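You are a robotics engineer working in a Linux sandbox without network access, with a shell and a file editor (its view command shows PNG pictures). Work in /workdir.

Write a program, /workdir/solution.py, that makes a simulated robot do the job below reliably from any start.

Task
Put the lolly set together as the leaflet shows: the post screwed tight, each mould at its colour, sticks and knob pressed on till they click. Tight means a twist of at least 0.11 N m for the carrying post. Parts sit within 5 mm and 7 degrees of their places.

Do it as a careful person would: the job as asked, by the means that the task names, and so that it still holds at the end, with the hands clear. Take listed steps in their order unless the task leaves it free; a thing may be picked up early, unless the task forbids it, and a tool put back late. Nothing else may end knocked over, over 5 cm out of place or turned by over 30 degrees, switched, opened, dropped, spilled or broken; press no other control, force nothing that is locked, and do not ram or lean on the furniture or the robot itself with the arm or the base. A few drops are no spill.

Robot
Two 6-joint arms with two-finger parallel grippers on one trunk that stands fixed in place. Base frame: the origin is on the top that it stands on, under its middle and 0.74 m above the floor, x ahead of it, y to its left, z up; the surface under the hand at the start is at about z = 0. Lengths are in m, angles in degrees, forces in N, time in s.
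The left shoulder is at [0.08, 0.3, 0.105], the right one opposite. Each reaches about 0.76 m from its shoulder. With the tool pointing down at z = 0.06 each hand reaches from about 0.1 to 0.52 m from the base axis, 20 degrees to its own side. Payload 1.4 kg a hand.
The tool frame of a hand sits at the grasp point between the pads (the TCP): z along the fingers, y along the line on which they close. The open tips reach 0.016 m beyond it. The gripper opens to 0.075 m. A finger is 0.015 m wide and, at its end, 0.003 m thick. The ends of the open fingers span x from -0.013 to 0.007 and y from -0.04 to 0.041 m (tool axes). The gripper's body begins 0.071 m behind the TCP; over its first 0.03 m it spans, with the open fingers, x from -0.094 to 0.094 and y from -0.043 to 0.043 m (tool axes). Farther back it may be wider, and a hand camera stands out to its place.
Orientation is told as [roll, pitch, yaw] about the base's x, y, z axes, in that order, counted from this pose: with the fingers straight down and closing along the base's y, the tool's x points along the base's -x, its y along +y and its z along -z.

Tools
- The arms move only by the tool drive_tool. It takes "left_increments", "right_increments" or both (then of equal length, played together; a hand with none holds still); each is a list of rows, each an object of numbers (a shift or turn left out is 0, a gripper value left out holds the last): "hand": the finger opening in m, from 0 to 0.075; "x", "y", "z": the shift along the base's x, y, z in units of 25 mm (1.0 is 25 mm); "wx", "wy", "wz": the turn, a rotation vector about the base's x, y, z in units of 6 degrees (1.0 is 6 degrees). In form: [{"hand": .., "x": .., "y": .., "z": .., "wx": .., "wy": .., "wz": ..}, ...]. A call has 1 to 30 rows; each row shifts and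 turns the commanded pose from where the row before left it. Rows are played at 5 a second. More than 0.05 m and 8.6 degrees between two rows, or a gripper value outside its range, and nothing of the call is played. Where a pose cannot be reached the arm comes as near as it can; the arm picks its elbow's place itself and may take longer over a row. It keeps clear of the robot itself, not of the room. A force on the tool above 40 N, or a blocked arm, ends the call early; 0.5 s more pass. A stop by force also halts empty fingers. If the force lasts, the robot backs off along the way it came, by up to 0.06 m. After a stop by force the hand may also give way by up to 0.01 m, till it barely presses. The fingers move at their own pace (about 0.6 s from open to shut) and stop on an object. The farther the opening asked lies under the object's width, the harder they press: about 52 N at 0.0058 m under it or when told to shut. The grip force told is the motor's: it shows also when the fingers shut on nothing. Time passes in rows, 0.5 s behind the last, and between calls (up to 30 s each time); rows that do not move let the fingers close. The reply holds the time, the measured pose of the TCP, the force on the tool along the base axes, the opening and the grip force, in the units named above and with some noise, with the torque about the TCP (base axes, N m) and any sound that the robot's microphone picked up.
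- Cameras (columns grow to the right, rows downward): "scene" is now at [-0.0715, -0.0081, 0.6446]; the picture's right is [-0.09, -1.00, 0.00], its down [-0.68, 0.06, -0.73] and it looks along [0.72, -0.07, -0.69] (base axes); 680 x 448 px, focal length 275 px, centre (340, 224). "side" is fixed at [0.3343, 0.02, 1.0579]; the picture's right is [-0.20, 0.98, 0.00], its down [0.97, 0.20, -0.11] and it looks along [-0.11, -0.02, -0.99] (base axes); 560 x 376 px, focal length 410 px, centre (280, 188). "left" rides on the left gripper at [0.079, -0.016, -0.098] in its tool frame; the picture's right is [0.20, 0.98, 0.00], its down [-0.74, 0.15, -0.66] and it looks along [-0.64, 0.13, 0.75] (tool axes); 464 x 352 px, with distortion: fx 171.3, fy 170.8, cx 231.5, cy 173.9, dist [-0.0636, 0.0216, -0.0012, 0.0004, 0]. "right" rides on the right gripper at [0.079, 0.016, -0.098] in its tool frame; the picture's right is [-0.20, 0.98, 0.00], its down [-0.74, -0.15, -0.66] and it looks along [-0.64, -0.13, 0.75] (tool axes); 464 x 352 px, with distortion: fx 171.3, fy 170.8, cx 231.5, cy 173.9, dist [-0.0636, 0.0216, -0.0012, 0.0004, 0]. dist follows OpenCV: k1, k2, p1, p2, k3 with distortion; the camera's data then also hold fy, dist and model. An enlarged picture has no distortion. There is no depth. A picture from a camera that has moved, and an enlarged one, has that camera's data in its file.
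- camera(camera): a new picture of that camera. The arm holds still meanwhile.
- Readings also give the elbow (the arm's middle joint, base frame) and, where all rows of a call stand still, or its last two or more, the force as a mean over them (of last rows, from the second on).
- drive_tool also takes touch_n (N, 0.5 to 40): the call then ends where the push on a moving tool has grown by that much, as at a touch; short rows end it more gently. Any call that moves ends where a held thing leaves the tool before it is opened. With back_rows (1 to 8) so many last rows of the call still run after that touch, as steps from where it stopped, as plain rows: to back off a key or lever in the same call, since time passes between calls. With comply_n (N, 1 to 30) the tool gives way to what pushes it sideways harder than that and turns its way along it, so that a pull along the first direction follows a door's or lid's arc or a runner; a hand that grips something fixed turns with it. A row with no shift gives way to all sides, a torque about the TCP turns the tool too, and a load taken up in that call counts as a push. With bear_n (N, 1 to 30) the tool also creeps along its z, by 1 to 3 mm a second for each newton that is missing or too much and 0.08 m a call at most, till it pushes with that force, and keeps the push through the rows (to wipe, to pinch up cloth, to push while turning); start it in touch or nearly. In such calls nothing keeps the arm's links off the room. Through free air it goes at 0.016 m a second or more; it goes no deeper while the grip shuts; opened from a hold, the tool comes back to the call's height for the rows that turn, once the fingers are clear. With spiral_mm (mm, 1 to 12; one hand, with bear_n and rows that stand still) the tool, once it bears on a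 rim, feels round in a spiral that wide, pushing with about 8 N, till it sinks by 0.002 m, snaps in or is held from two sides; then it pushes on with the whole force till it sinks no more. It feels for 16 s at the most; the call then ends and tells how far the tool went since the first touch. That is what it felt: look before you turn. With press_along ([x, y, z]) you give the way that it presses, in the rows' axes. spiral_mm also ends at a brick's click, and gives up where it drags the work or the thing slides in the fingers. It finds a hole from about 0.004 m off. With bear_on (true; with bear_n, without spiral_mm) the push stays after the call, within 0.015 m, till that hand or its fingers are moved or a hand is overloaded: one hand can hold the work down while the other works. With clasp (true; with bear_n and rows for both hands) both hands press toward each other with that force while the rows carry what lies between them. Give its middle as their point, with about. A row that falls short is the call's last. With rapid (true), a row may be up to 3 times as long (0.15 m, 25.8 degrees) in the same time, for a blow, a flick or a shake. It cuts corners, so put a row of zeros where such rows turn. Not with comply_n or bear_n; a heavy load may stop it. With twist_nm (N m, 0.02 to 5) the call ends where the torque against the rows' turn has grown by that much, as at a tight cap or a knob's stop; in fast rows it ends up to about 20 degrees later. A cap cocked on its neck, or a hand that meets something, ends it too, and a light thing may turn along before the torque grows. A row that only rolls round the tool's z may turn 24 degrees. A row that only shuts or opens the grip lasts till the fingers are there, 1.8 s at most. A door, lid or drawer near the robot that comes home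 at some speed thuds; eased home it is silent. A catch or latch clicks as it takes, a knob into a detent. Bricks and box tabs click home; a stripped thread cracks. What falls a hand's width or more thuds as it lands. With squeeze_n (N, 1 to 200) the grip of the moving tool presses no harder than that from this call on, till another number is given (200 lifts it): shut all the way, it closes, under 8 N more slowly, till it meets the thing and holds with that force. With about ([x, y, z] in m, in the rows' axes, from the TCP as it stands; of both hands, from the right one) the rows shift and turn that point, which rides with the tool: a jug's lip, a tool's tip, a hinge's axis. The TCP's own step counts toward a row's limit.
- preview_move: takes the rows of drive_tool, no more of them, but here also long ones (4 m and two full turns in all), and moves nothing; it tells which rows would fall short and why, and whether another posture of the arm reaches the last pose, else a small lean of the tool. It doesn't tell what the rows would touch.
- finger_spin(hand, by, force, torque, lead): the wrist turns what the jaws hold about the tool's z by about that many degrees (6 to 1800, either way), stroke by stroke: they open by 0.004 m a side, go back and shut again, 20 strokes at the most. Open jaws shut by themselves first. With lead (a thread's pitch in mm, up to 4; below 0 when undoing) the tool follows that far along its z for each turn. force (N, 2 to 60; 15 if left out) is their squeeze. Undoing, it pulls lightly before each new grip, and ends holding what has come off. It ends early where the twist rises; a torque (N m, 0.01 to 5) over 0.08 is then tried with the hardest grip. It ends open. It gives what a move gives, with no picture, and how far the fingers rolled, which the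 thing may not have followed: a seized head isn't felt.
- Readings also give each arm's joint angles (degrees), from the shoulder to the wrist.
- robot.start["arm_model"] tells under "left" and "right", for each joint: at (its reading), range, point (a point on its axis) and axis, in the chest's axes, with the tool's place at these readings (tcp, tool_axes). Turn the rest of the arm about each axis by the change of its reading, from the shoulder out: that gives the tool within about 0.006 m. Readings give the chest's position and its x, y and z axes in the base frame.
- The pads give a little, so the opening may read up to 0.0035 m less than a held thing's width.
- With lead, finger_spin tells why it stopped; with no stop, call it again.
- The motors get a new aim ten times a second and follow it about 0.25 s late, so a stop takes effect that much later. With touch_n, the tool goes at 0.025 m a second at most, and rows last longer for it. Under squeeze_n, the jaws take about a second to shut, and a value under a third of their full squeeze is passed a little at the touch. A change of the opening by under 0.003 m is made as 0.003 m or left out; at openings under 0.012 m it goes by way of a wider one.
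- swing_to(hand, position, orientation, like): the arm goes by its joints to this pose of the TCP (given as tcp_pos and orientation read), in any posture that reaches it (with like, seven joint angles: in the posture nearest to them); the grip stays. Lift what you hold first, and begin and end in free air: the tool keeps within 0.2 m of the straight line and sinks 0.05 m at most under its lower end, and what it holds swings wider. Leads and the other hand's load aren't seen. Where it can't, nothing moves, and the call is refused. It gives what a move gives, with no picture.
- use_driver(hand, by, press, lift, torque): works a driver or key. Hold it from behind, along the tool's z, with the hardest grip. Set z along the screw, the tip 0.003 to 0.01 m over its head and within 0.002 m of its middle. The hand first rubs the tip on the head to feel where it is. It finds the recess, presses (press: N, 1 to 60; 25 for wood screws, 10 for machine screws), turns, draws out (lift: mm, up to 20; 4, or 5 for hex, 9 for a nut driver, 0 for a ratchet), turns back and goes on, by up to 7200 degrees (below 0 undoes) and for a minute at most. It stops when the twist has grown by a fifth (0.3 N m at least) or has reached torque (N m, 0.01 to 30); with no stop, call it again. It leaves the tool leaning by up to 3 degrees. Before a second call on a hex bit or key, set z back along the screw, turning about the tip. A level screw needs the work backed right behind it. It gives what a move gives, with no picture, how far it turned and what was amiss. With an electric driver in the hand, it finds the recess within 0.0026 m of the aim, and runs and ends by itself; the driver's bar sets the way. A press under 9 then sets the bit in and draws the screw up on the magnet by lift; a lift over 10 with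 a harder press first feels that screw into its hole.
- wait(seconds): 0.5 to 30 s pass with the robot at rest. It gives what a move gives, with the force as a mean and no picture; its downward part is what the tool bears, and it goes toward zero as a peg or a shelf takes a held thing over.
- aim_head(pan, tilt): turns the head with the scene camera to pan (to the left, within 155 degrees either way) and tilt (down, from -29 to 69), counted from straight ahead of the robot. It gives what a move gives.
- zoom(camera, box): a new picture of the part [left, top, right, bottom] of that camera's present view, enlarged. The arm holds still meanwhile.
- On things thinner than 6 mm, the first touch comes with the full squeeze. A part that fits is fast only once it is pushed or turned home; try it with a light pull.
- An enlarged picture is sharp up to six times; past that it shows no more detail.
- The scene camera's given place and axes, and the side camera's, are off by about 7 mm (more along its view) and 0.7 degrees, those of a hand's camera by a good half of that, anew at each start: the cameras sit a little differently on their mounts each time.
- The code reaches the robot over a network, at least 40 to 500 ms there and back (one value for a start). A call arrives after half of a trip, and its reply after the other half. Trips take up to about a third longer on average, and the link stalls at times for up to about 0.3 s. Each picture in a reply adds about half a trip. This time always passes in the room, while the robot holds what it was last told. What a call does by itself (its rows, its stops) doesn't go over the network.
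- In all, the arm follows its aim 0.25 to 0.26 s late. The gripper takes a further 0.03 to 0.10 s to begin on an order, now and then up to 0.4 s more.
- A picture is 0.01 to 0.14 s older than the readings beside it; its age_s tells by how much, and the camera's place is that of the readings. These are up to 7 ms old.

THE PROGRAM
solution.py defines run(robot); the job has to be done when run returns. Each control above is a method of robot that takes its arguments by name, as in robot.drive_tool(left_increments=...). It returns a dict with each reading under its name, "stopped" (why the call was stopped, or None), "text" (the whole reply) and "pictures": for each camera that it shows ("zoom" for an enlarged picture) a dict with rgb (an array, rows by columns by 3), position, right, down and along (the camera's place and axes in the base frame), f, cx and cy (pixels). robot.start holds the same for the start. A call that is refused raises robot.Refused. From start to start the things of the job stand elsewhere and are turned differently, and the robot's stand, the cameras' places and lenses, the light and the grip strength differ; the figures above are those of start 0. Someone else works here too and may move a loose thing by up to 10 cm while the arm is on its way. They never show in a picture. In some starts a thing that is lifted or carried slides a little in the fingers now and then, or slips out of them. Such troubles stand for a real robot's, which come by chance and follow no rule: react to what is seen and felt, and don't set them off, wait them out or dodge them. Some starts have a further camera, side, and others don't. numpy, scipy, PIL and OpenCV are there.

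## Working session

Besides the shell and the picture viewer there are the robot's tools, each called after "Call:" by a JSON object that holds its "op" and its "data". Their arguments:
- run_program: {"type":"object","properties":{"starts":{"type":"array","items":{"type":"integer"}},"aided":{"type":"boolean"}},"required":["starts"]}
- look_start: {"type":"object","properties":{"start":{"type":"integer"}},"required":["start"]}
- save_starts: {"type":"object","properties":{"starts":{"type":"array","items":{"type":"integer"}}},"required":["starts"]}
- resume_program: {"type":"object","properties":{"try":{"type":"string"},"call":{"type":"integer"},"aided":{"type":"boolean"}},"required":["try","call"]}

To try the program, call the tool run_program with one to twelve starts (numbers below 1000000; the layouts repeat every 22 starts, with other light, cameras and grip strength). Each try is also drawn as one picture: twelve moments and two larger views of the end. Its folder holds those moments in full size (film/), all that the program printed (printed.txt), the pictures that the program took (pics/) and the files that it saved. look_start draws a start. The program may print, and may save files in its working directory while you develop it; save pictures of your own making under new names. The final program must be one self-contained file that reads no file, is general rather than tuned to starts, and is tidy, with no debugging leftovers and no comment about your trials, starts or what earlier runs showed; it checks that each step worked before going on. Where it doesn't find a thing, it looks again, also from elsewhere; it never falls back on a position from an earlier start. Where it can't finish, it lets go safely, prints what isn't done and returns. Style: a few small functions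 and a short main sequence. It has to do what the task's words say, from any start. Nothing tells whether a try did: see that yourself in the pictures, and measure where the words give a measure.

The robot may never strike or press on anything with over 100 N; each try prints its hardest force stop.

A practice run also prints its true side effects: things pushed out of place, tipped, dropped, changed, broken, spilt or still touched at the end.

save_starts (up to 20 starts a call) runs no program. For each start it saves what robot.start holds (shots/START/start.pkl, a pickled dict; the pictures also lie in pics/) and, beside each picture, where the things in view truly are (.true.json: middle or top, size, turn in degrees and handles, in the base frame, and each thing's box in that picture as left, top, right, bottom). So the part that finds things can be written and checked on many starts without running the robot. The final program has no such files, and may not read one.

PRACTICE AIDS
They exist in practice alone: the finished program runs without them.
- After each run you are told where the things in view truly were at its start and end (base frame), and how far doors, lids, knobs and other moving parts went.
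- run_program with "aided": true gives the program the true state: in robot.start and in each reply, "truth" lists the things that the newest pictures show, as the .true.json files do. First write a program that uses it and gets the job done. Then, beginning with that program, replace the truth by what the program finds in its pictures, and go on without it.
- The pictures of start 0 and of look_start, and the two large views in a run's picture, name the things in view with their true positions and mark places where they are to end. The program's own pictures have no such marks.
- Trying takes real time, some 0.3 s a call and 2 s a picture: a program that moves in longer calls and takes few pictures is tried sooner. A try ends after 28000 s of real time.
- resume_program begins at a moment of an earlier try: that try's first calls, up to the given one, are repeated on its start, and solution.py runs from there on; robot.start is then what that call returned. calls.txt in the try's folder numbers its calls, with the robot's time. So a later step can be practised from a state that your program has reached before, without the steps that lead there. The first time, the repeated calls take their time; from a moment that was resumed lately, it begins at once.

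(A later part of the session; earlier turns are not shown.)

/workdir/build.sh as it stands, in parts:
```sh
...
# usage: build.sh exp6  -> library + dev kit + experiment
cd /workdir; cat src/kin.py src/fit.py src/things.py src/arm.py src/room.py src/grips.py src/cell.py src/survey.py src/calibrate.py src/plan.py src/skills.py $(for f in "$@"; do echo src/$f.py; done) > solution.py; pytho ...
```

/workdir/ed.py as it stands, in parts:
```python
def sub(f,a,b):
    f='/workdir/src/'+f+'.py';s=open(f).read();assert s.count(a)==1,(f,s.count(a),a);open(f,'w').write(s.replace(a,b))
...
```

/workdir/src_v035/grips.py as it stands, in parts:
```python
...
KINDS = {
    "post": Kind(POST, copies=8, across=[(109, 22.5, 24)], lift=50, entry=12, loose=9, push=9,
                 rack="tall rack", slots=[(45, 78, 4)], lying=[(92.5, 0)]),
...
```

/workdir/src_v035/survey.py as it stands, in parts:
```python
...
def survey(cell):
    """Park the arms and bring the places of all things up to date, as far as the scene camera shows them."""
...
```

```bash
cd /workdir && cat src/survey.py src/plan.py
```

```text
# ---------------------------------------------------------------- finding the things

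TABLE = box((0.08, 0.5), (-0.48, 0.44), (0, 0.1))
YAWS = [turn("z", yaw) for yaw in range(0, 360, 15)]
# How far off a guess may be: for a thing at rest, for one that leans, and in a camera that is not yet set right.
RESTING, LEANING, UNLEVELLED = (10, 10, 0.3, 0.3, 0.3, 12), (20, 20, 20, 20, 20, 20), (20, 20, 25, 1.5, 1.5, 12)


class Head:
    """The scene camera, which stays as it is aimed."""

    def __init__(self, robot):
        self.robot, self.fix, self.white, self.levelled = robot, np.eye(4), 1.0, False
        robot.aim_head(pan=0, tilt=55)
        self.lens = robot.camera(camera="scene")["pictures"]["scene"]
        self.white = white_of(self.look(TABLE, 0).rgb)

    def look(self, points, border=0.15):
        box_ = zoom_box(self.lens, self.fix @ camera_frame(self.lens), points, border)
        picture = self.robot.zoom(camera="scene", box=box_)["pictures"]["zoom"]
        return View(picture, self.fix @ camera_frame(picture), self.white)

    def level_on(self, stand):
        """Set the camera's frame right so that the stand lies flat on the table, and give the stand's pose."""
        seen = fit([self.look(apply(stand, STAND.corners))], STAND, "white", stand, UNLEVELLED).at
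        self.fix, self.levelled = flat(seen) @ inv(seen) @ self.fix, True
        return flat(seen)


def on_table(point):
    return -0.05 < point[0] < 0.52 and abs(point[1]) < 0.54


def stand_guesses(view):
    """Poses at which the deck's pattern of pockets shows, with the labels' colours the right way round."""
    x, y = np.meshgrid(np.arange(-116, 117, 2), np.arange(-76, 77, 2), indexing="ij")
    holes = sum((np.abs(x - a) < 22) & (np.abs(y - b) < 13) for a, b in POCKETS.values())
    pattern = ((np.abs(x) < 110) & (np.abs(y) < 70) & (holes == 0)).astype(np.float32)
    x, y = np.meshgrid(*[np.arange(-0.36, 0.36, 0.002)] * 2, indexing="ij")
    found = []
    for yaw in range(0, 180, 4):
        frame = shift(0.3) @ turn("z", yaw)
        top = sample(view.likeness("white"), view.project(apply(frame, np.dstack([x, y, 0 * x + DECK / 1000]))))
        _, score, _, (j, i) = cv2.minMaxLoc(cv2.matchTemplate(top, pattern - pattern.mean(), cv2.TM_CCOEFF))
        found.append((score, frame @ shift(x[i, j] + 0.116, y[i, j] + 0.076)))

    def labelled(at):
        spots = {colour: box(a + np.arange(-12, 13, 6), b * 61 / ROW + np.arange(-4, 5, 2), [DECK]) / 1000
                 for colour, (a, b) in POCKETS.items()}
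        return sum(sample(view.likeness(colour), view.project(apply(at, points))[None]).mean()
                   for colour, points in spots.items())

    return [max(at, at @ turn("z", 180), key=labelled) for _, at in sorted(found, key=lambda item: -item[0])[:3]]


def silhouette(view, shape, at, corner, size):
    """The pixels, in a square of the view, of what shows of a shape above the rack that it may hang in."""
    mask = np.zeros((size, size), np.uint8)
    for piece in shape.pieces[:2] if shape is STICK and tilt_of(at) < 20 else shape.pieces:
        outline = cv2.convexHull(np.round((view.project(apply(at, piece)) - corner) * 8).astype(np.int32))
        cv2.fillConvexPoly(mask, outline, 1, shift=3)
    return mask


def centred(view, pixel, shape, at):
    """The pose, shifted on its level till the shape's middle is seen at the pixel."""
    middle = apply(at, shape.centre)
    return pose(view.on_level(pixel, middle[2]) - middle) @ at


def laid(view, pixel, shape, rest, things):
    """The same for a pose of rest, on the highest top that is seen there, or on the table."""
    tops = [(SHAPES[name], inv(things[name])) for name in RACKS + ["stand"] if name in things]
    for level in (0.064, 0.034, 0.014):
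        at = centred(view, pixel, shape, raised(rest, level))
        spot = [*apply(at, shape.centre)[:2], level]
        if any(abs(top.distance(apply(to_top, [spot]))[0]) < 0.002 for top, to_top in tops):
            return at
    return centred(view, pixel, shape, rest)


def coloured_guesses(view, name, things):
    """Poses at which a part covers a patch of its colour that no other thing explains, the best covers first."""
    kind, found, coloured = kind_of(name), [], (view.likeness(COLOURS[name]) > 0.5).astype(np.uint8)
    for other, at in things.items():
        if other != name and COLOURS[other] == COLOURS[name]:
            taken = silhouette(view, SHAPES[other], at, 0, view.size[0])[:view.size[1]]
            coloured[cv2.dilate(taken, np.ones((3, 3))) > 0] = 0
    count, labels, stats, middles = cv2.connectedComponentsWithStats(coloured)
    for k in range(1, count):
        place = view.on_level(middles[k], 0.04)
        scale = view.f / np.linalg.norm(place - view.frame[:3, 3])
        if not on_table(place) or not 3.5e-4 < stats[k, cv2.CC_STAT_AREA] / scale ** 2 < 0.012:
            continue
        size = int(3 * kind.shape.radius * scale)
        corner = np.round(middles[k] - size / 2).astype(int)
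        patch = np.pad(labels == k, size)[corner[1] + size:corner[1] + 2 * size, corner[0] + size:corner[0] + 2 * size]
        rests = [laid(view, middles[k], kind.shape, rest, things) for rest in kind.rests]
        for rest in rests + [shift(z=kind.slots[0][2, 3])] * (kind.rack not in things):
            for yaw in YAWS[:len(YAWS) // 2 if rest[2, 2] ** 2 > 0.99 else None]:
                at = centred(view, middles[k], kind.shape, yaw @ rest)
                off = np.argwhere(silhouette(view, kind.shape, at, corner, size)).mean(0)[::-1] + corner - middles[k]
                at = centred(view, middles[k] - off, kind.shape, at)
                mask = silhouette(view, kind.shape, at, corner, size) > 0
                found.append(((mask & patch).sum() / (mask | patch).sum(), at))
    return [at for _, at in sorted(found, key=lambda item: -item[0])]


def knob_guesses(view, things):
    """Poses at which the knob's ball fills a pale circle."""
    radius = 0.017 * view.f / np.linalg.norm(view.on_level(view.middle, 0.04) - view.frame[:3, 3])
    pale = np.clip(view.rgb.min(2), 0, 255).astype(np.uint8)
    circles = cv2.HoughCircles(pale, cv2.HOUGH_GRADIENT, 1, radius, param1=50, param2=8,
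                               minRadius=int(0.7 * radius), maxRadius=int(1.4 * radius) + 1)
    pixels = [p[:2] for p in (circles[0] if circles is not None else [])
              if on_table(view.on_level(p[:2], 0.04)) and view.likeness("white")[int(p[1]), int(p[0])] > 0.4]
    upright, lying = KINDS["knob"].rests
    rests = [upright] + [yaw @ lying for yaw in YAWS[::2]]
    return [laid(view, pixel, KNOB, rest, things) for pixel in pixels[:10] for rest in rests]


def rack_guesses(things, rack):
    """Poses at which the parts that stand upright are in the rack's slots, as many of them as may be."""
    parts = [(at[:2, 3] @ (1, 1j), np.array([slot[:2, 3] @ (1, 1j) for slot in kind_of(name).slots]))
             for name, at in things.items()
             if name in SEATS and kind_of(name).rack == rack and abs(at[2, 3] - kind_of(name).slots[0][2, 3]) < 0.008]
    ranked, guesses = [], []
    for (a, first), (b, second) in itertools.combinations(parts, 2):
        for s, t in itertools.product(first, second):
            if s != t and abs(abs(a - b) - abs(s - t)) < 0.012:
                spin = np.exp(1j * np.angle((b - a) / (t - s)))
                middle = (a + b - spin * (s + t)) / 2
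                misses = sum(min(0.02, np.abs(middle + spin * slots - spot).min()) for spot, slots in parts)
                ranked.append((misses, shift(middle.real, middle.imag) @ turn("z", np.angle(spin, deg=True))))
    ranked.sort(key=lambda item: item[0])
    for misses, at in ranked:
        new = all(np.abs(at - other)[:2].dot((0.1, 0, 0, 1)).max() > 0.015 for other in guesses)
        if new and misses < ranked[0][0] + 0.012:
            guesses.append(at)
    return guesses


def guesses_for(cell, view, name):
    """The places made for a thing, and the poses at which the view seems to show it."""
    things = cell.things
    if name not in SEATS:
        steps = box(*[np.arange(-0.09, 0.1, 0.03)] * 2, [0]) if name in things else []
        around = [shift(*step) @ things[name] for step in steps]
        return [], (stand_guesses(view) if name == "stand" else rack_guesses(things, name)) + around
    places = cell.slots(name) + ([seat_of(name, things)] if SEATS[name][0] in things else [])
    guesses = knob_guesses(view, things) if name == "knob" else coloured_guesses(view, name, things)

    def over_a_hole(at):
        offsets = [(at - place)[:3, 3] for place in places]
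        return tilt_of(at) < 30 and any(np.hypot(x, y) < 0.02 and z > 0.004 for x, y, z in offsets)

    return places, [at for at in guesses if not over_a_hole(at)][:None if name == "knob" else 10]


def fit_thing(cell, view, name, at, slack, search=0.008, pivot=None, trust=0.0):
    """Fit a thing in a view, leaving out what the other things and the robot hide of it."""
    view.blockers = in_the_way(cell.bodies(name, at), view.frame[:3, 3], SHAPES[name], at)
    pivot = pose(apply(at, SHAPES[name].centre)) if pivot is None else pivot
    return fit([view], SHAPES[name], COLOURS[name], at, slack, pivot, search, trust=trust)


def in_the_way(bodies, eye, shape, at):
    """Those of the bodies that may hide a part of the shape from the eye."""
    sight = apply(at, shape.centre) - eye
    near = []
    for other, place in bodies:
        middle = apply(place, other.centre) - eye
        share = np.clip(middle @ sight / (sight @ sight), 0, 1)
        if np.linalg.norm(middle - share * sight) < other.radius + share * shape.radius:
            close = other.distance(apply(inv(place), [eye]))[0] < 0.04
            if not (close and other is CAMERA):
                near.append((other, place, 0.0015 if other in (FINGER, PALM) else 0.003 * close))
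    return near


def apart(a, b, shape):
    return np.linalg.norm(apply(a, shape.centre) - apply(b, shape.centre))


def locate(cell, camera, wide, name):
    """Search a wide view for a thing and check the best guesses in close ones. Gives the best fit, or None."""
    shape, (places, guesses) = SHAPES[name], guesses_for(cell, wide, name)
    usual = RESTING if cell.head.levelled else UNLEVELLED

    def ranked(view, poses, slack, search):
        fits = [fit_thing(cell, view, name, at, slack, search) for at in poses]
        for found in fits:
            found.bonus = 0.1 * any(np.abs((found.at - place)[:3, 3] / (2, 2, 1)).max() < 0.003 for place in places)
        fits = [found for found in fits if apply(found.at, shape.corners)[:, 2].min() > -0.006 or name == "stand"]
        return sorted(fits, key=Fit.merit, reverse=True)

    rough, checked = ranked(wide, places + guesses, usual, 0.008 if name in SEATS else 0.02), []
    rough.sort(key=lambda found: not (found.bonus and found.share > 0.35))
    for _ in range(3):
        if not rough or any(found.sure() for found in checked):
            break
        near = [found.at for found in rough if apart(found.at, rough[0].at, shape) < 0.05][:8]
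        rough = [found for found in rough if apart(found.at, rough[0].at, shape) >= 0.05]
        close = camera.look(apply(near[0], shape.corners), 0.3 if name in SEATS else 0.1)
        fits = ranked(close, near, usual, 0.005)
        if name in SEATS and not any(found.sure() for found in fits):
            fits += ranked(close, near, LEANING, 0.008)
        checked += [found for found in fits if found.share > 0.5 and found.count > (25 if name in SEATS else 110)]
    return max(checked, key=Fit.merit, default=None)


def look_around(cell, name, best=None):
    """Search for a thing with the hands' cameras, first where it seems to be, and give its pose."""
    likely = [cell.things[name]] if name in cell.things else guesses_for(cell, cell.head.look(TABLE, 0), name)[1][:1]
    spots = [at[:2, 3] for at in likely]
    spots += [(x, y * side) for side in (-1, 1) for x, y in ((0.3, 0.3), (0.3, 0.05), (0.15, 0.15), (0.15, 0.42))]
    for k, spot in enumerate(spots):
        arm, centre = cell.arms[int(spot[1] < 0)], np.r_[spot, 0.03]
        for q in [] if arm.holds else viewpoints(arm, cell.room(arm), centre, 3 if k < len(likely) else 1):
            travel(cell, arm, q)
            arm.settle(arm.tool(q), 0.004)
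            found = locate(cell, arm, arm.look(centre + box(*[(-0.15, 0.15)] * 2, [0])), name)
            best = max(filter(None, (best, found)), key=Fit.merit, default=None)
            if best and best.sure():
                return best.at
    if best is None:
        raise Trouble("the %s is nowhere to be seen" % name)
    return best.at


def still_there(cell, view, name):
    at = cell.things[name]
    found = fit_thing(cell, view, name, at, (3, 3, 1, 1, 1, 3), 0.0)
    return found.hidden() or found.share > 0.4 and apart(found.at, at, SHAPES[name]) < 0.004


def follow_stand(cell):
    """Note where the stand has slid to, as the scene camera shows it. False if it is not near where it was."""
    at = cell.things["stand"]
    view = cell.head.look(apply(at, STAND.corners))
    found = first_good(fit_thing(cell, view, "stand", at, RESTING, search) for search in (0.0, 0.015))
    if found.share > 0.55 and found.count > 60:
        cell.place("stand", flat(found.at))
        return True
    return found.shown < 60


def find_stand(cell):
    if "stand" in cell.things and follow_stand(cell):
        return
    found = locate(cell, cell.head, cell.head.look(TABLE, 0), "stand")
    at = found.at if found else look_around(cell, "stand")
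    if not cell.head.levelled:
        at = cell.head.level_on(at)
    if any(name.endswith("mould") for name in cell.seated) and at[:3, 0] @ cell.things["stand"][:3, 0] < 0:
        at = at @ turn("z", 180)
    cell.place("stand", flat(at))


def find_counter(view):
    """The counter begins where the table's colour ends on the right."""
    x, y = np.meshgrid(np.arange(0.14, 0.6, 0.004), np.arange(0.36, -0.56, -0.002), indexing="ij")
    rgb = sample(view.rgb, view.project(np.dstack([x, y, 0 * x])))
    tint = rgb / (rgb.sum(2, keepdims=True) + 1)
    some = tint[:90:3, :360:6].reshape(-1, 3)
    table = some[np.argmax((cdist(some, some) < 0.01).sum(1))]
    unlike = np.percentile(np.linalg.norm(tint - table, axis=2), 8, axis=0)
    return shift(y=y[0, 3 + np.argmax((unlike[6:] - unlike[:-6]) * (y[0, 3:-3] < -0.37))])


def find_racks(cell, wide, racks, parts):
    """Find racks by the parts that stand in their slots, and keep those parts' places as first guesses."""
    for name in parts:
        if kind_of(name).copies == 2 and kind_of(name).rack in racks:
            others = {other: at for other, at in cell.things.items() if other not in RACKS}
            for at in coloured_guesses(wide, name, others)[:1]:
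                cell.things[name] = fit_thing(cell, wide, name, at, RESTING).at
    for name in racks:
        cell.note_found(name, locate(cell, cell.head, wide, name))
    for name in [name for name in parts if name in cell.things]:
< truncated lines 282-308 >
...and places


@functools.lru_cache(maxsize=None)
def both_openings(side, width):
    return thinned(np.vstack([hand_points(side, width), hand_points(side, width + PLAY)]), 0.002)


def rate(room, tool, width, lift, push=0, spare=1):
    """What it costs to come down on a pose, work the fingers, push and go up again; None if it cannot be done.

    With spare, room is kept for things to turn out a little differently."""
    arm, postures, gap = room.arm, [], 0.012
    hand = both_openings(arm.side, round(width, 4))
    for height in (0, lift, lift / 4, lift / 2):
        postures.append(arm.solve(raised(tool, height), 2 + 4 * spare))
        if postures[-1] is None:
            return None
    if push and margin(postures[0] + push * arm.levers(postures[0]) * GIVE) < 1 + 2 * spare:
        return None
    for q in postures:
        gap = room.clearance(q, hand, gap)
        if gap < 0.001 + 0.0025 * spare:
            return None
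    cramp = 0.025 - min(elbow_room(q, hand[::3]) for q in postures[:2])
    if cramp > 0.03 - 0.005 * spare:
        return None
    stretch = max(0, 60 - min(q[2] for q in postures))
    return ((0.012 - gap) * 150 + max(0, 15 - min(map(margin, postures))) / 12 + (postures[0][4] / 60) ** 2
            + (stretch / 18) ** 2 + (max(0, cramp) / 0.012) ** 2)


def best_hold(room, kind, grip, at, skew=None, **manner):
    """Cost and pose, in the part's frame, of the best way to use a grip on a part at a pose; None if there is none.

    A part that lies loose may be met askew: it turns to the fingers as they close."""
    found, at = [], raised(at, max(0, -apply(at, kind.shape.corners)[:, 2].min()))
    for hold in grip.tools:
        tool = at @ hold
        if skew is not None:
            tool = stepped(tool @ shift(z=0.008), np.r_[0, 0, 0, np.radians(skew)]) @ shift(z=-0.008)
        cost = rate(room, tool, grip.width, kind.lift_at(at), **manner) if abs(tool[2, 1]) < 0.5 else None
        if cost is not None and (skew is None or kind.shape.distance(
                apply(inv(at) @ tool, hand_points("left", grip.width + PLAY))).min() > 0.001):
            found.append((cost + (0 if skew is None else np.linalg.norm(skew) / 30), inv(at) @ tool))
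    return min(found, key=lambda item: item[0], default=None)


def pressing(kind, grip):
    """The push that a grip is to give at the seat: none if it is too flat for that."""
    return kind.push if most_push(grip.tools[0]) >= max(kind.push, 16) else 0


Option = collections.namedtuple("Option", "cost arm grip hold")


def options(cell, name, at, things, seat=False, spare=1):
    """All ways to hold a part at a pose, the cheapest first."""
    kind, found = kind_of(name), []
    turned = [UP * turn_ for turn_ in (-8, 8, -16, 16, -24, 24)]
    leaning = [UP * turn_ + at[:3, 0] * lean for turn_ in range(-24, 25, 8) for lean in (-28, -20, -12, 12, 20, 28)]
    for skews in [[None], turned, leaning] if tilt_of(at) > 30 else [[None]]:
        for arm in cell.arms:
            room = Room(arm, things, [name])
            for grip, skew in itertools.product(kind.grips, skews):
                best = best_hold(room, kind, grip, at, skew, push=pressing(kind, grip) * seat, spare=spare)
                if best:
                    cost = grip.cost + best[0] + cell.whim() + cell.wariness(at @ best[1])
                    found.append(Option(cost, arm, grip, best[1]))
        if any(option.cost < 9 for option in found):
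            break
    return sorted(found, key=lambda option: option.cost)


def fastening_options(cell, name, things):
    kind = kind_of(name)
    return [option for option in options(cell, name, seat_of(name, things), things, seat=True)
            if pressing(kind, option.grip) == kind.push]


def best_match(choices, name, at, things, seat=False, spare=1):
    """The cheapest of the ways to hold a part that also serves at another pose, with the cost of both; or None."""
    kind, best = kind_of(name), None
    rooms = {arm: Room(arm, things, [name]) for arm in {option.arm for option in choices}}
    for option in choices:
        if best and option.cost >= best.cost:
            break
        push = pressing(kind, option.grip) * seat
        there = best_hold(rooms[option.arm], kind, option.grip, at, push=push, spare=spare)
        if there and (not best or option.cost + there[0] < best.cost):
            best = option._replace(cost=option.cost + there[0])
    return best


def to_seat(cell, name, choices, things):
    """The same for the part's seat, where a flat grip calls for a second one to fasten it."""
    best = best_match(choices, name, seat_of(name, things), things, seat=True)
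    if best and pressing(kind_of(name), best.grip) < kind_of(name).push:
        seconds = fastening_options(cell, name, things)
        return best._replace(cost=best.cost + seconds[0].cost) if seconds else None
    return best


def free_spots(cell, name, things, radius=0.07):
    """Spots on the table that have room for a part, the handiest first."""
    room = Room(cell.arms[0], things, [name])
    spots = sorted(itertools.product(np.arange(0.14, 0.44, 0.04), np.arange(-0.28, 0.29, 0.04)),
                   key=lambda spot: np.hypot(spot[0] - 0.24, (abs(spot[1]) - 0.06) / 2))
    patch = np.vstack([ring(size, 0.012) for size in np.linspace(0.02, radius, 3)])
    return [spot for spot in spots if room.gap(patch + (*spot, 0), 0.013) >= 0.013]


def centred_on(spot, shape, at):
    return shift(*(spot - apply(at, shape.centre)[:2])) @ at


def waystations(cell, name, things):
    """New poses at which a part can be set down on its way: free slots of its rack and free spots on the table."""
    kind = kind_of(name)
    lying = [centred_on(spot, kind.shape, yaw @ rest) for spot in free_spots(cell, name, things)[:10]
             for rest in kind.rests[:1 + (kind.shape is MOULD)]
             for yaw in YAWS[:None if tilt_of(rest) else len(YAWS) // kind.copies:2]]
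    return [at for at in (lying + cell.slots(name) if kind.shape is MOULD else cell.slots(name) + lying)
            if not any(alike(at, been, 0.01) for been in cell.stops[name][-3:])]


Detour = collections.namedtuple("Detour", "cost at option")


def detours(cell, name, choices, things, **manner):
    """The waystations that one of the ways to hold a part serves, and from which it can go on to its seat."""
    onward = options(cell, name, seat_of(name, things), things, seat=True)
    for at in waystations(cell, name, things) if onward else []:
        option = best_match(choices, name, at, things, **manner)
        then = option and best_match(onward, name, at, things)
        if then:
            yield Detour(option.cost + then.cost + cell.whim(), at, option)


def best_detour(cell, name, choices, **manner):
    """The cheapest of the first few of these, or else a new waystation with many ways to hold the part."""
    found = list(itertools.islice(detours(cell, name, choices, cell.things, **manner), 6))
    if not found:
        stations = waystations(cell, name, cell.things)
        served = [(at, best_match(choices, name, at, cell.things, **manner)) for at in stations]
        served = [(at, option) for at, option in served if option]
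        found = [Detour(cell.whim() - np.log1p(len(options(cell, name, at, cell.things))), at, option)
                 for at, option in served[::len(served) // 8 + 1]]
    if not found:
        raise Trouble("there is no way to take the %s anywhere" % name)
    return min(found, key=lambda detour: detour.cost)

# ---------------------------------------------------------------- where to carry the stand

CARRY_LIFT = 0.016


class Floor:
    """The poses, on a grid about its present one, that the stand can be carried to just above the table."""

    def __init__(self, cell):
        stand = cell.things["stand"]
        axes = [np.r_[np.arange(now, low, -0.01)[:0:-1], np.arange(now, max(high, now + 0.001), 0.01)]
                for now, low, high in ((stand[0, 3], 0.13, 0.42), (stand[1, 3], -0.2, 0.2))]
        self.nodes = np.stack(np.meshgrid(*axes, yaw_of(stand) + np.arange(0, 360, 7.5), indexing="ij"), -1)
        index = np.arange(self.nodes.size // 3).reshape(self.nodes.shape[:3])
        self.nodes = self.nodes.reshape(-1, 3)
        self.gaps, start = self.measure(cell), self.nearest(stand)
        blocked = self.gaps < min(0.004, self.gaps[start])
        toll = np.where(blocked, np.inf, 1 + 30 * np.clip(1 - self.gaps / 0.025, 0, 1) ** 3)
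        links = []
        for step in itertools.product((0, 1, -1), repeat=3):
            ends = np.roll(np.pad(index, ((1, 1), (1, 1), (0, 0)), constant_values=-1), step, (0, 1, 2))[1:-1, 1:-1]
            a, b = index[ends >= 0], ends[ends >= 0]
            links.append(np.c_[np.linalg.norm(step) * (toll[a] + toll[b] - 1 + 1e-9) if any(step) else toll[a], a, b])
        links = np.vstack(links)
        links = links[np.isfinite(links[:, 0])]
        graph = coo_matrix((links[:, 0], links[:, 1:].T.astype(int)), (index.size, index.size))
        self.costs, self.before = dijkstra(graph, indices=start, return_predecessors=True)

    def measure(self, cell):
        """The gap between the stand and all else at each pose."""
        bodies = [(SHAPES[name], at) for name, at in cell.things.items() if name not in ["stand"] + cell.seated]
        bodies += [(POLE, np.eye(4)), (LEAFLET, np.eye(4))] + [(FOOT, arm.foot) for arm in cell.arms]
        free = np.ones((600, 600), np.uint8)
        for shape, at in bodies:
            for piece in shape.pieces:
                pixels = np.round(apply(at, piece)[:, :2] * 500 + (150, 300)).astype(np.int32)
                cv2.fillConvexPoly(free, cv2.convexHull(pixels), 0)
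        room = cv2.distanceTransform(free, cv2.DIST_L2, cv2.DIST_MASK_PRECISE) / 500
        corners = oblong(0.22, 0.14, 0)
        sides = [along(a, b, 0.01) for a, b in zip(corners, np.roll(corners, 1, 0))]
        outline = np.vstack([corners] + sides) @ (1, 1j, 0)
        points = (self.nodes[:, :2] @ (1, 1j))[:, None] + np.exp(1j * np.radians(self.nodes[:, 2:])) * outline
        return room[np.round(points.imag * 500 + 300).astype(int), np.round(points.real * 500 + 150).astype(int)].min(1)

    def pose(self, node):
        return shift(*self.nodes[node, :2]) @ turn("z", self.nodes[node, 2])

    def distances(self, at):
        turns = wrap(self.nodes[:, 2] - yaw_of(at))
        return np.hypot(np.linalg.norm(self.nodes[:, :2] - at[:2, 3], axis=1), turns / 750)

    def nearest(self, at):
        return int(np.argmin(self.distances(at)))

    def path(self, goal):
        nodes = [int(np.argmin(self.distances(goal) + np.where(np.isfinite(self.costs), 0, 9)))]
        while self.before[nodes[0]] >= 0:
            nodes.insert(0, self.before[nodes[0]])
        return [self.pose(node) for node in nodes]

    def stations(self, arm, side, count):
        """Poses, not too alike, at which a long side of the stand faces the arm at a handy distance."""
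        to_arm = (arm.base[:2, 3] - self.nodes[:, :2]) @ (1, 1j)
        askew = wrap(np.degrees(np.angle(to_arm)) - self.nodes[:, 2] - 90 * side)
        scores = ((askew / 40) ** 2 + ((np.abs(to_arm) - 0.39) / 0.08) ** 2 + self.costs / 200
                  + np.clip(1 - self.gaps / 0.025, 0, 1))
        while count and np.isfinite(scores.min()):
            at = self.pose(np.argmin(scores))
            scores[self.distances(at) < 0.035] = np.inf
            count -= 1
            yield at


def stays_clear(option, at, stand):
    """Whether the hand that holds a part at a pose keeps out of the stand and all that it may carry."""
    points = apply(inv(stand) @ at @ option.hold, both_openings(option.arm.side, option.grip.width))
    return not (np.abs(points) < (0.115, 0.075, 0.14)).all(1).any()


def part_cost(cell, name, choices, things, bound):
    """What it costs to bring a part to its seat, if need be by a waystation, as far as that is less than the bound."""
    best = to_seat(cell, name, choices, things)
    if best:
        return best.cost
    seconds = fastening_options(cell, name, things) if choices and bound > 9 else []
    cost = min((option.cost + (9 if option.arm is choices[0].arm else 17) for option in seconds), default=50)
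    if cost < min(50, bound) and tilt_of(things[name]) > 30 and not next(detours(cell, name, choices, things), None):
        return cost + 25
    return cost


def step_cost(cell, picks, stand, bound):
    """What it costs to put the parts on if the stand is at a pose, as far as that is less than the bound."""
    things, total = cell.with_stand_at(stand), 0.0
    for name, choices in picks.items():
        choices = [option for option in choices if stays_clear(option, things[name], stand)]
        total += part_cost(cell, name, choices, things, bound - total)
        things[name] = seat_of(name, things)
        if total >= bound:
            break
    return total


def best_station(cell, names):
    """Where the stand is best for putting on these parts of one row; None if that is where it is."""
    things = {name: at for name, at in cell.things.items() if name not in ["stand"] + cell.seated}
    picks = {name: options(cell, name, things.pop(name), things) for name in names}
    best, bound = None, step_cost(cell, picks, cell.things["stand"], np.inf) - 3
    if bound > 1.5 * len(names):
        floor, side = Floor(cell), np.sign(seat_on_stand(names[0])[1, 3])
        spots = np.array([cell.things[name][:2, 3] for name in names])
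        arms = sorted(cell.arms, key=lambda arm: np.linalg.norm(spots - arm.base[:2, 3], axis=1).sum())
        for at in itertools.chain(floor.stations(arms[0], side, 10), floor.stations(arms[1], side, 3)):
            cost = step_cost(cell, picks, at, bound)
            if cost < bound:
                best, bound = at, cost - 0.3
    return best


def longest_stroke(cell, path):
    """The way to hold the knob in which an arm can carry the stand farthest along a path, and the poses up to there."""
    knob, best = seat_on_stand("knob"), (0, 0, None)
    for arm in cell.arms:
        room = cell.room(arm, "knob")
        for grip in [grip for grip in KINDS["knob"].grips if grip.cost < 0.7]:
            for hold in grip.tools:
                count, least = 0, 20
                for at in path:
                    postures = [arm.solve(raised(at @ knob @ hold, height), 7) for height in (0, KINDS["knob"].lift)]
                    if any(q is None for q in postures):
                        break
                    count, least = count + 1, min(least, *map(margin, postures))
                merit = (count - round(2 * cell.whim()), least / 10 - grip.cost)
                if merit > best[:2] and rate(room, path[0] @ knob @ hold, grip.width, KINDS["knob"].lift) is not None:
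                    best = merit + (Option(0, arm, grip, hold), path[:count])
    if best[0] < 2:
        raise Trouble("no arm can carry the stand on")
    return best[2:]
```

```bash
cd /workdir && python - <<'E'
from ed import *
sub('src/grips.py', 'entry=12, loose=9, push=9', 'entry=12, loose=7, push=9')
sub('src/survey.py', 'for search in (0.0, 0.015))\n    if found.share > 0.55 and', 'for search in (0.0, 0.015, 0.03))\n    if found.share > 0.65 and')
E
grep -n "loose=7" src/grips.py; grep -n "0.015, 0.03" -A2 src/survey.py; cat ed.py; sed -n 280,310p src/survey.py; cat src/fit.py
```

```text
def sub(f,a,b):
    f='/workdir/src/'+f+'.py';s=open(f).read();assert s.count(a)==1,(f,s.count(a),a);open(f,'w').write(s.replace(a,b))
def cut(f,a,z,b):
    """replace from marker a up to (not including) marker z"""
    f='/workdir/src/'+f+'.py';s=open(f).read();i=s.index(a);j=s.index(z,i) if z else len(s);open(f,'w').write(s[:i]+b+s[j:])
        cell.note_found(name, locate(cell, cell.head, wide, name))
    for name in [name for name in parts if name in cell.things]:
        at = cell.things.pop(name)
        cell.things.update({name: slot for slot in cell.slots(name) if apart(slot, at, SHAPES[name]) < 0.015})


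def survey(cell):
    """Park the arms and bring the places of all things up to date, as far as the scene camera shows them."""
    for arm in cell.arms:
        park(cell, arm)
    find_stand(cell)
    if cell.seated:
        close = cell.head.look(apply(cell.things["stand"], box((-0.11, 0.11), (-0.07, 0.07), (0, 0.2))), 0)
        cell.seated = [name for name in cell.seated if name not in cell.doubts and still_there(cell, close, name)]
    wide, before = cell.head.look(TABLE, 0), cell.things
    if "counter" not in before:
        before["counter"] = find_counter(wide)
    lost = [name for name in RACKS + ORDER if name not in cell.seated and not cell.holder(name)
            and (name in cell.doubts or not still_there(cell, wide, name))]
    parts = [name for name in lost if name in SEATS]
    cell.things = {name: at for name, at in before.items() if name not in parts}
    find_racks(cell, wide, [name for name in lost if name in RACKS], parts)
    for name in parts:
        cell.note_found(name, locate(cell, cell.head, wide, name))
    for name in [name for name in parts if name in cell.doubts and len(parts) > 1]:
        cell.note_found(name, locate(cell, cell.head, wide, name))
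    cell.things = {**before, **cell.things}

# ---------------------------------------------------------------- shapes and how they are fitted to pictures


def box(x, y, z):
    return np.array([(a, b, c) for a in x for b in y for c in z], float)


def ring(radius, z, sides=24):
    a = 2 * np.pi * np.arange(sides) / sides
    return np.c_[radius * np.cos(a), radius * np.sin(a), np.full(sides, z)]


def oblong(length, width, z, corner=0.0, at=(0, 0)):
    """Outline, counter-clockwise, of a level rectangle with rounded corners."""
    points = []
    for k, (sx, sy) in enumerate([(1, 1), (-1, 1), (-1, -1), (1, -1)]):
        for a in np.linspace(0, np.pi / 2, 5 if corner else 1) + k * np.pi / 2:
            points.append((at[0] + sx * (length / 2 - corner) + corner * np.cos(a),
                           at[1] + sy * (width / 2 - corner) + corner * np.sin(a), z))
    return np.array(points)


def along(a, b, spacing):
    n = max(1, int(round(np.linalg.norm(b - a) / spacing)))
    return a + (b - a) * ((np.arange(n) + 0.5) / n)[:, None]


def dotted(triangle, spacing):
    n = int(np.linalg.norm(triangle - np.roll(triangle, 1, 0), axis=1).max() / spacing) + 1
    i, j = np.triu_indices(n + 1)
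    return np.c_[i, j - i, n - j] / n @ triangle


def thinned(points, spacing):
    return points[np.unique(np.round(points / spacing), axis=0, return_index=True)[1]]


class Shape:
    """A thing as convex pieces (mm), with the outlines of its bright top faces (holes run clockwise)."""

    def __init__(self, pieces, faces=(), spacing=3.0, silhouette=True):
        self.pieces = [np.vstack(p) / 1000 for p in pieces]
        self.planes, edges, skin = [], [], []
        for corners in self.pieces:
            hull = ConvexHull(corners)
            skin += [dotted(corners[triangle], spacing / 1500) for triangle in hull.simplices]
            self.planes.append(np.unique(hull.equations.round(7), axis=0))
            for i, neighbours in enumerate(hull.neighbors):
                for k, j in enumerate(neighbours):
                    n, m = hull.equations[i, :3], hull.equations[j, :3]
                    if j > i and n @ m < 0.99999:
                        a, b = corners[np.delete(hull.simplices[i], k)]
                        edges += [(p, unit(b - a), n, m, n + m) for p in along(a, b, spacing / 1000)]
        self.skin = thinned(np.vstack(skin), max(spacing, 3) / 1000)
        edges = edges if silhouette else []
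        self.drawn = np.zeros(len(edges), bool)
        for outline in faces:
            for a, b in zip(outline / 1000, np.roll(outline, -1, 0) / 1000):
                t = unit(b - a)
                edges += [(p, t, UP, -UP, np.cross(t, UP)) for p in along(a, b, spacing / 1000)]
        self.drawn = np.r_[self.drawn, np.ones(len(edges) - len(self.drawn), bool)]
        if edges:
            self.points, self.tangents, self.first, self.second, self.outward = map(np.array, zip(*edges))
        self.corners, self.tree = np.vstack(self.pieces), cKDTree(self.skin)
        self.low, self.high = self.corners.min(0), self.corners.max(0)
        self.centre = (self.low + self.high) / 2
        self.radius = np.linalg.norm(self.corners - self.centre, axis=1).max()

    def gap(self, points, most):
        """How near points in the shape's own frame come to its skin, up to the most that matters."""
        near = points[((points > self.low - most) & (points < self.high + most)).all(1)]
        return min(most, self.tree.query(near, distance_upper_bound=most)[0].min()) if len(near) else most

    def distance(self, points):
        """How far points in the shape's own frame lie outside it, at the least."""
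        return np.min([(points @ p[:, :3].T + p[:, 3]).max(1) for p in self.planes], axis=0)

    def hides(self, eye, points, grow):
        """Which points the shape, grown by so much, hides from the eye (all in its own frame)."""
        hidden = np.zeros(len(points), bool)
        for p in self.planes:
            start = p[:, :3] @ eye + p[:, 3] - grow
            rate = (points - eye) @ p[:, :3].T
            t = -start / np.where(np.abs(rate) < 1e-12, 1e-12, rate)
            enter = np.where(rate < 0, t, 0).max(1)
            hidden |= enter < np.where(rate >= 0, t, 1).min(1)
        return hidden


class View:
    """A picture without distortion, and the camera's frame in the base's."""

    def __init__(self, picture, frame, white=1.0):
        self.rgb = cv2.GaussianBlur((picture["rgb"] / white).astype(np.float32), (0, 0), 0.8)
        self.f, self.middle = picture["f"], np.array([picture["cx"], picture["cy"]]) - 0.5
        self.size = np.array(self.rgb.shape[1::-1])
        self.frame = frame
        self.blockers = []
        self.maps = {}

    def project(self, points):
        p = apply(inv(self.frame), points)
        return p[..., :2] / np.maximum(p[..., 2:], 1e-3) * self.f + self.middle

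    def rays(self, pixels):
        p = (np.asarray(pixels, float) - self.middle) / self.f
        return np.concatenate([p, np.ones_like(p[..., :1])], -1) @ self.frame[:3, :3].T

    def on_level(self, pixels, z):
        rays, eye = self.rays(pixels), self.frame[:3, 3]
        return eye + rays * (z - eye[2]) / np.minimum(rays[..., 2:], -1e-3)

    def likeness(self, colour):
        if colour not in self.maps:
            self.maps[colour] = likeness(self.rgb, colour).astype(np.float32)
        return self.maps[colour]


def sample(image, pixels):
    p = pixels.astype(np.float32)
    return cv2.remap(image, p[..., 0], p[..., 1], cv2.INTER_LINEAR, borderMode=cv2.BORDER_REPLICATE)


def visible_edges(view, shape, at):
    """Points of the shape's outline that the view shows: index, place, pixel, outward direction and worth.

    Those on an edge that is seen end on crowd together, and are worth little."""
    eye = apply(inv(at), view.frame[:3, 3])
    to_eye = eye - shape.points
    front, back = (shape.first * to_eye).sum(1) > 0, (shape.second * to_eye).sum(1) > 0
    index = np.flatnonzero(np.where(shape.drawn, front, front != back))
    local = shape.points[index]
    points = apply(at, local)
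    pixels = view.project(points)
    keep = ((pixels > 3) & (pixels < view.size - 4)).all(1)
    beside = local + unit(shape.outward[index]) * 2e-4
    behind = eye + (beside - eye) * np.where(shape.drawn[index], 0.995, 3.0)[:, None]
    keep &= ~shape.hides(eye, behind, 0.0)
    for other, place, grow in view.blockers:
        to_other = inv(place)
        keep &= ~other.hides(apply(to_other, view.frame[:3, 3]), apply(to_other, points), grow)
    index, points, pixels = index[keep], points[keep], pixels[keep]
    tangent = view.project(points + shape.tangents[index] @ at[:3, :3].T * 1e-3) - pixels
    outward = view.project(points + shape.outward[index] @ at[:3, :3].T * 1e-3) - pixels
    normals = unit(tangent[:, ::-1] * (1, -1))
    normals *= np.where((normals * outward).sum(1) < 0, -1, 1)[:, None]
    across = np.linalg.norm(np.cross(unit(to_eye[index]), shape.tangents[index]), axis=1)
    return index, points, pixels, normals, np.minimum(across / 0.45, 1)


def best_offset(view, colour, pixels, normals, reach):
    """The shift of the whole outline, in pixels, that lays it best on the edges of that colour."""
    stride = max(2.0, reach / 16)
    soft = cv2.GaussianBlur(view.likeness(colour) if colour else view.rgb, (0, 0), stride * 0.8)
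    grid = np.arange(-reach, reach + 1e-6, stride)
    offsets = np.stack(np.meshgrid(grid, grid), -1).reshape(-1, 1, 2)
    few = slice(None, None, max(1, len(pixels) // 200))
    p, n = pixels[few] + offsets, normals[few] * stride * 1.5
    fall = sample(soft, p - n) - sample(soft, p + n)
    score = np.clip(fall if colour else np.linalg.norm(fall, axis=2) / 100, -0.1, 0.4).mean(1)
    return offsets[np.argmax(score * (1 - 0.15 * (offsets[:, 0] ** 2).sum(1) / reach ** 2)), 0]


def nearest_edges(view, colour, pixels, normals, drawn, reach, trust):
    """For each point of an outline, how far out the picture's edge lies, and how clear it is (0 to 1)."""
    s = np.arange(-int(reach) - 4, int(reach) + 5, dtype=float)
    line = pixels[:, None] + normals[:, None] * s[:, None]
    rgb = sample(view.rgb, line)
    slope = np.linalg.norm(rgb[:, 2:] - rgb[:, :-2], axis=2)
    a, b, c = slope[:, 2:-4], slope[:, 3:-3], slope[:, 4:-2]
    clear = np.clip(b / 14, 0, 1) * (b >= a) * (b > c)
    if colour:
        like, inner, outer = sample(view.likeness(colour), line), rgb[:, 1:-7].sum(2), rgb[:, 7:-1].sum(2)
        darker = np.clip(6 * (inner - outer) / (inner + 30), 0, 1) * (like[:, 2:-6] > 0.3)
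        clear *= np.maximum(darker * drawn[:, None], np.clip(2 * (like[:, 1:-7] - like[:, 7:-1]), trust, 1))
    else:
        clear *= b > 7
    s = s[4:-4]
    best = np.argmax(clear * np.sqrt(b) / (1 + (s / reach) ** 2), axis=1)
    a, b, c, clear = (v[np.arange(len(best)), best] for v in (a, b, c, clear))
    return s[best] + np.clip(0.5 * (c - a) / np.maximum(2 * b - a - c, 1e-3), -0.5, 0.5), clear


class Fit:
    """Where a thing is, how many points of its outline are in view, and how many of them were found."""

    def __init__(self, at, shown, count):
        self.at, self.shown, self.count, self.share = at, shown, count, count / max(shown, 1)
        self.bonus = 0.0  # for a thing in a place that is made for it

    def hidden(self):
        return self.shown < 25

    def fair(self):
        return not self.hidden() and self.share >= 0.48

    def merit(self):
        return self.count / (self.shown + 25) + self.bonus

    def sure(self):
        return self.share > 0.78 - 2 * self.bonus


def first_good(fits):
    """The first of the fits that is clearly good, or else the best one."""
    best = None
    for found in fits:
        best = found if best is None or found.merit() > best.merit() + 0.09 else best
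        if best.share > 0.83:
            break
    return best


def fit(views, shape, colour, guess, slack, pivot=None, search=0.0, reach=0.004, trust=0.0):
    """Move the shape from its guessed pose till its outline lies on the edges that the views show.

    slack is how far the guess may be off (mm and degrees), along and about the axes of the frame pivot. Without a
    colour any edge counts; with one, edges that do not show it count by trust, since gloss may hide it."""
    pivot = guess @ pose(shape.centre) if pivot is None else pivot
    held, moved = inv(pivot) @ guess, np.zeros(6)
    prior = np.diag(1 / np.r_[np.array(slack[:3]) / 1000, np.radians(slack[3:])] ** 2)
    rounds = ([None] if search else []) + list(np.geomspace(reach, 0.0007, 9))
    for wide in rounds:
        frame = pivot @ pose(moved[:3], rot(moved[3:]))
        matrix, vector, shown, count = prior.copy(), -prior @ moved, 0, 0
        for view in views:
            index, points, pixels, normals, worth = visible_edges(view, shape, frame @ held)
            if len(index) < 4:
                continue
            scale = view.f / np.median(apply(inv(view.frame), points)[:, 2])
            if wide is None:
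                miss = normals @ best_offset(view, colour, pixels, normals, search * scale)
                weight = 0.02 * worth
            else:
                span = max(2.5, wide * scale)
                miss, clear = nearest_edges(view, colour, pixels, normals, shape.drawn[index], span, trust)
                weight = 0.25 * worth * clear / (1 + (3 * miss / span) ** 2) ** 2 / max(1.0, span / 3)
                shown, count = shown + worth.sum(), count + worth @ ((clear > 0.2) & (np.abs(miss) < span * 0.6))
            axes = pivot[:3, :3].T
            moves = [np.tile(a, (len(points), 1)) for a in axes] + [np.cross(a, points - frame[:3, 3]) for a in axes]
            slopes = ((view.project(points + 1e-5 * np.array(moves)) - pixels) * normals).sum(2) / 1e-5
            matrix += (slopes * weight) @ slopes.T
            vector += (slopes * weight) @ miss
        moved += np.linalg.solve(matrix, vector)
    return Fit(pivot @ pose(moved[:3], rot(moved[3:])) @ held, shown, count)Traceback (most recent call last):
  File "<stdin>", line 2, in <module>
  File "/workdir/ed.py", line 2, in sub
    f='/workdir/src/'+f+'.py';s=open(f).read();assert s.count(a)==1,(f,s.count(a),a);open(f,'w').write(s.replace(a,b))
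                                ~~~~^^^
FileNotFoundError: [Errno 2] No such file or directory: '/workdir/src/src/grips.py.py'
```

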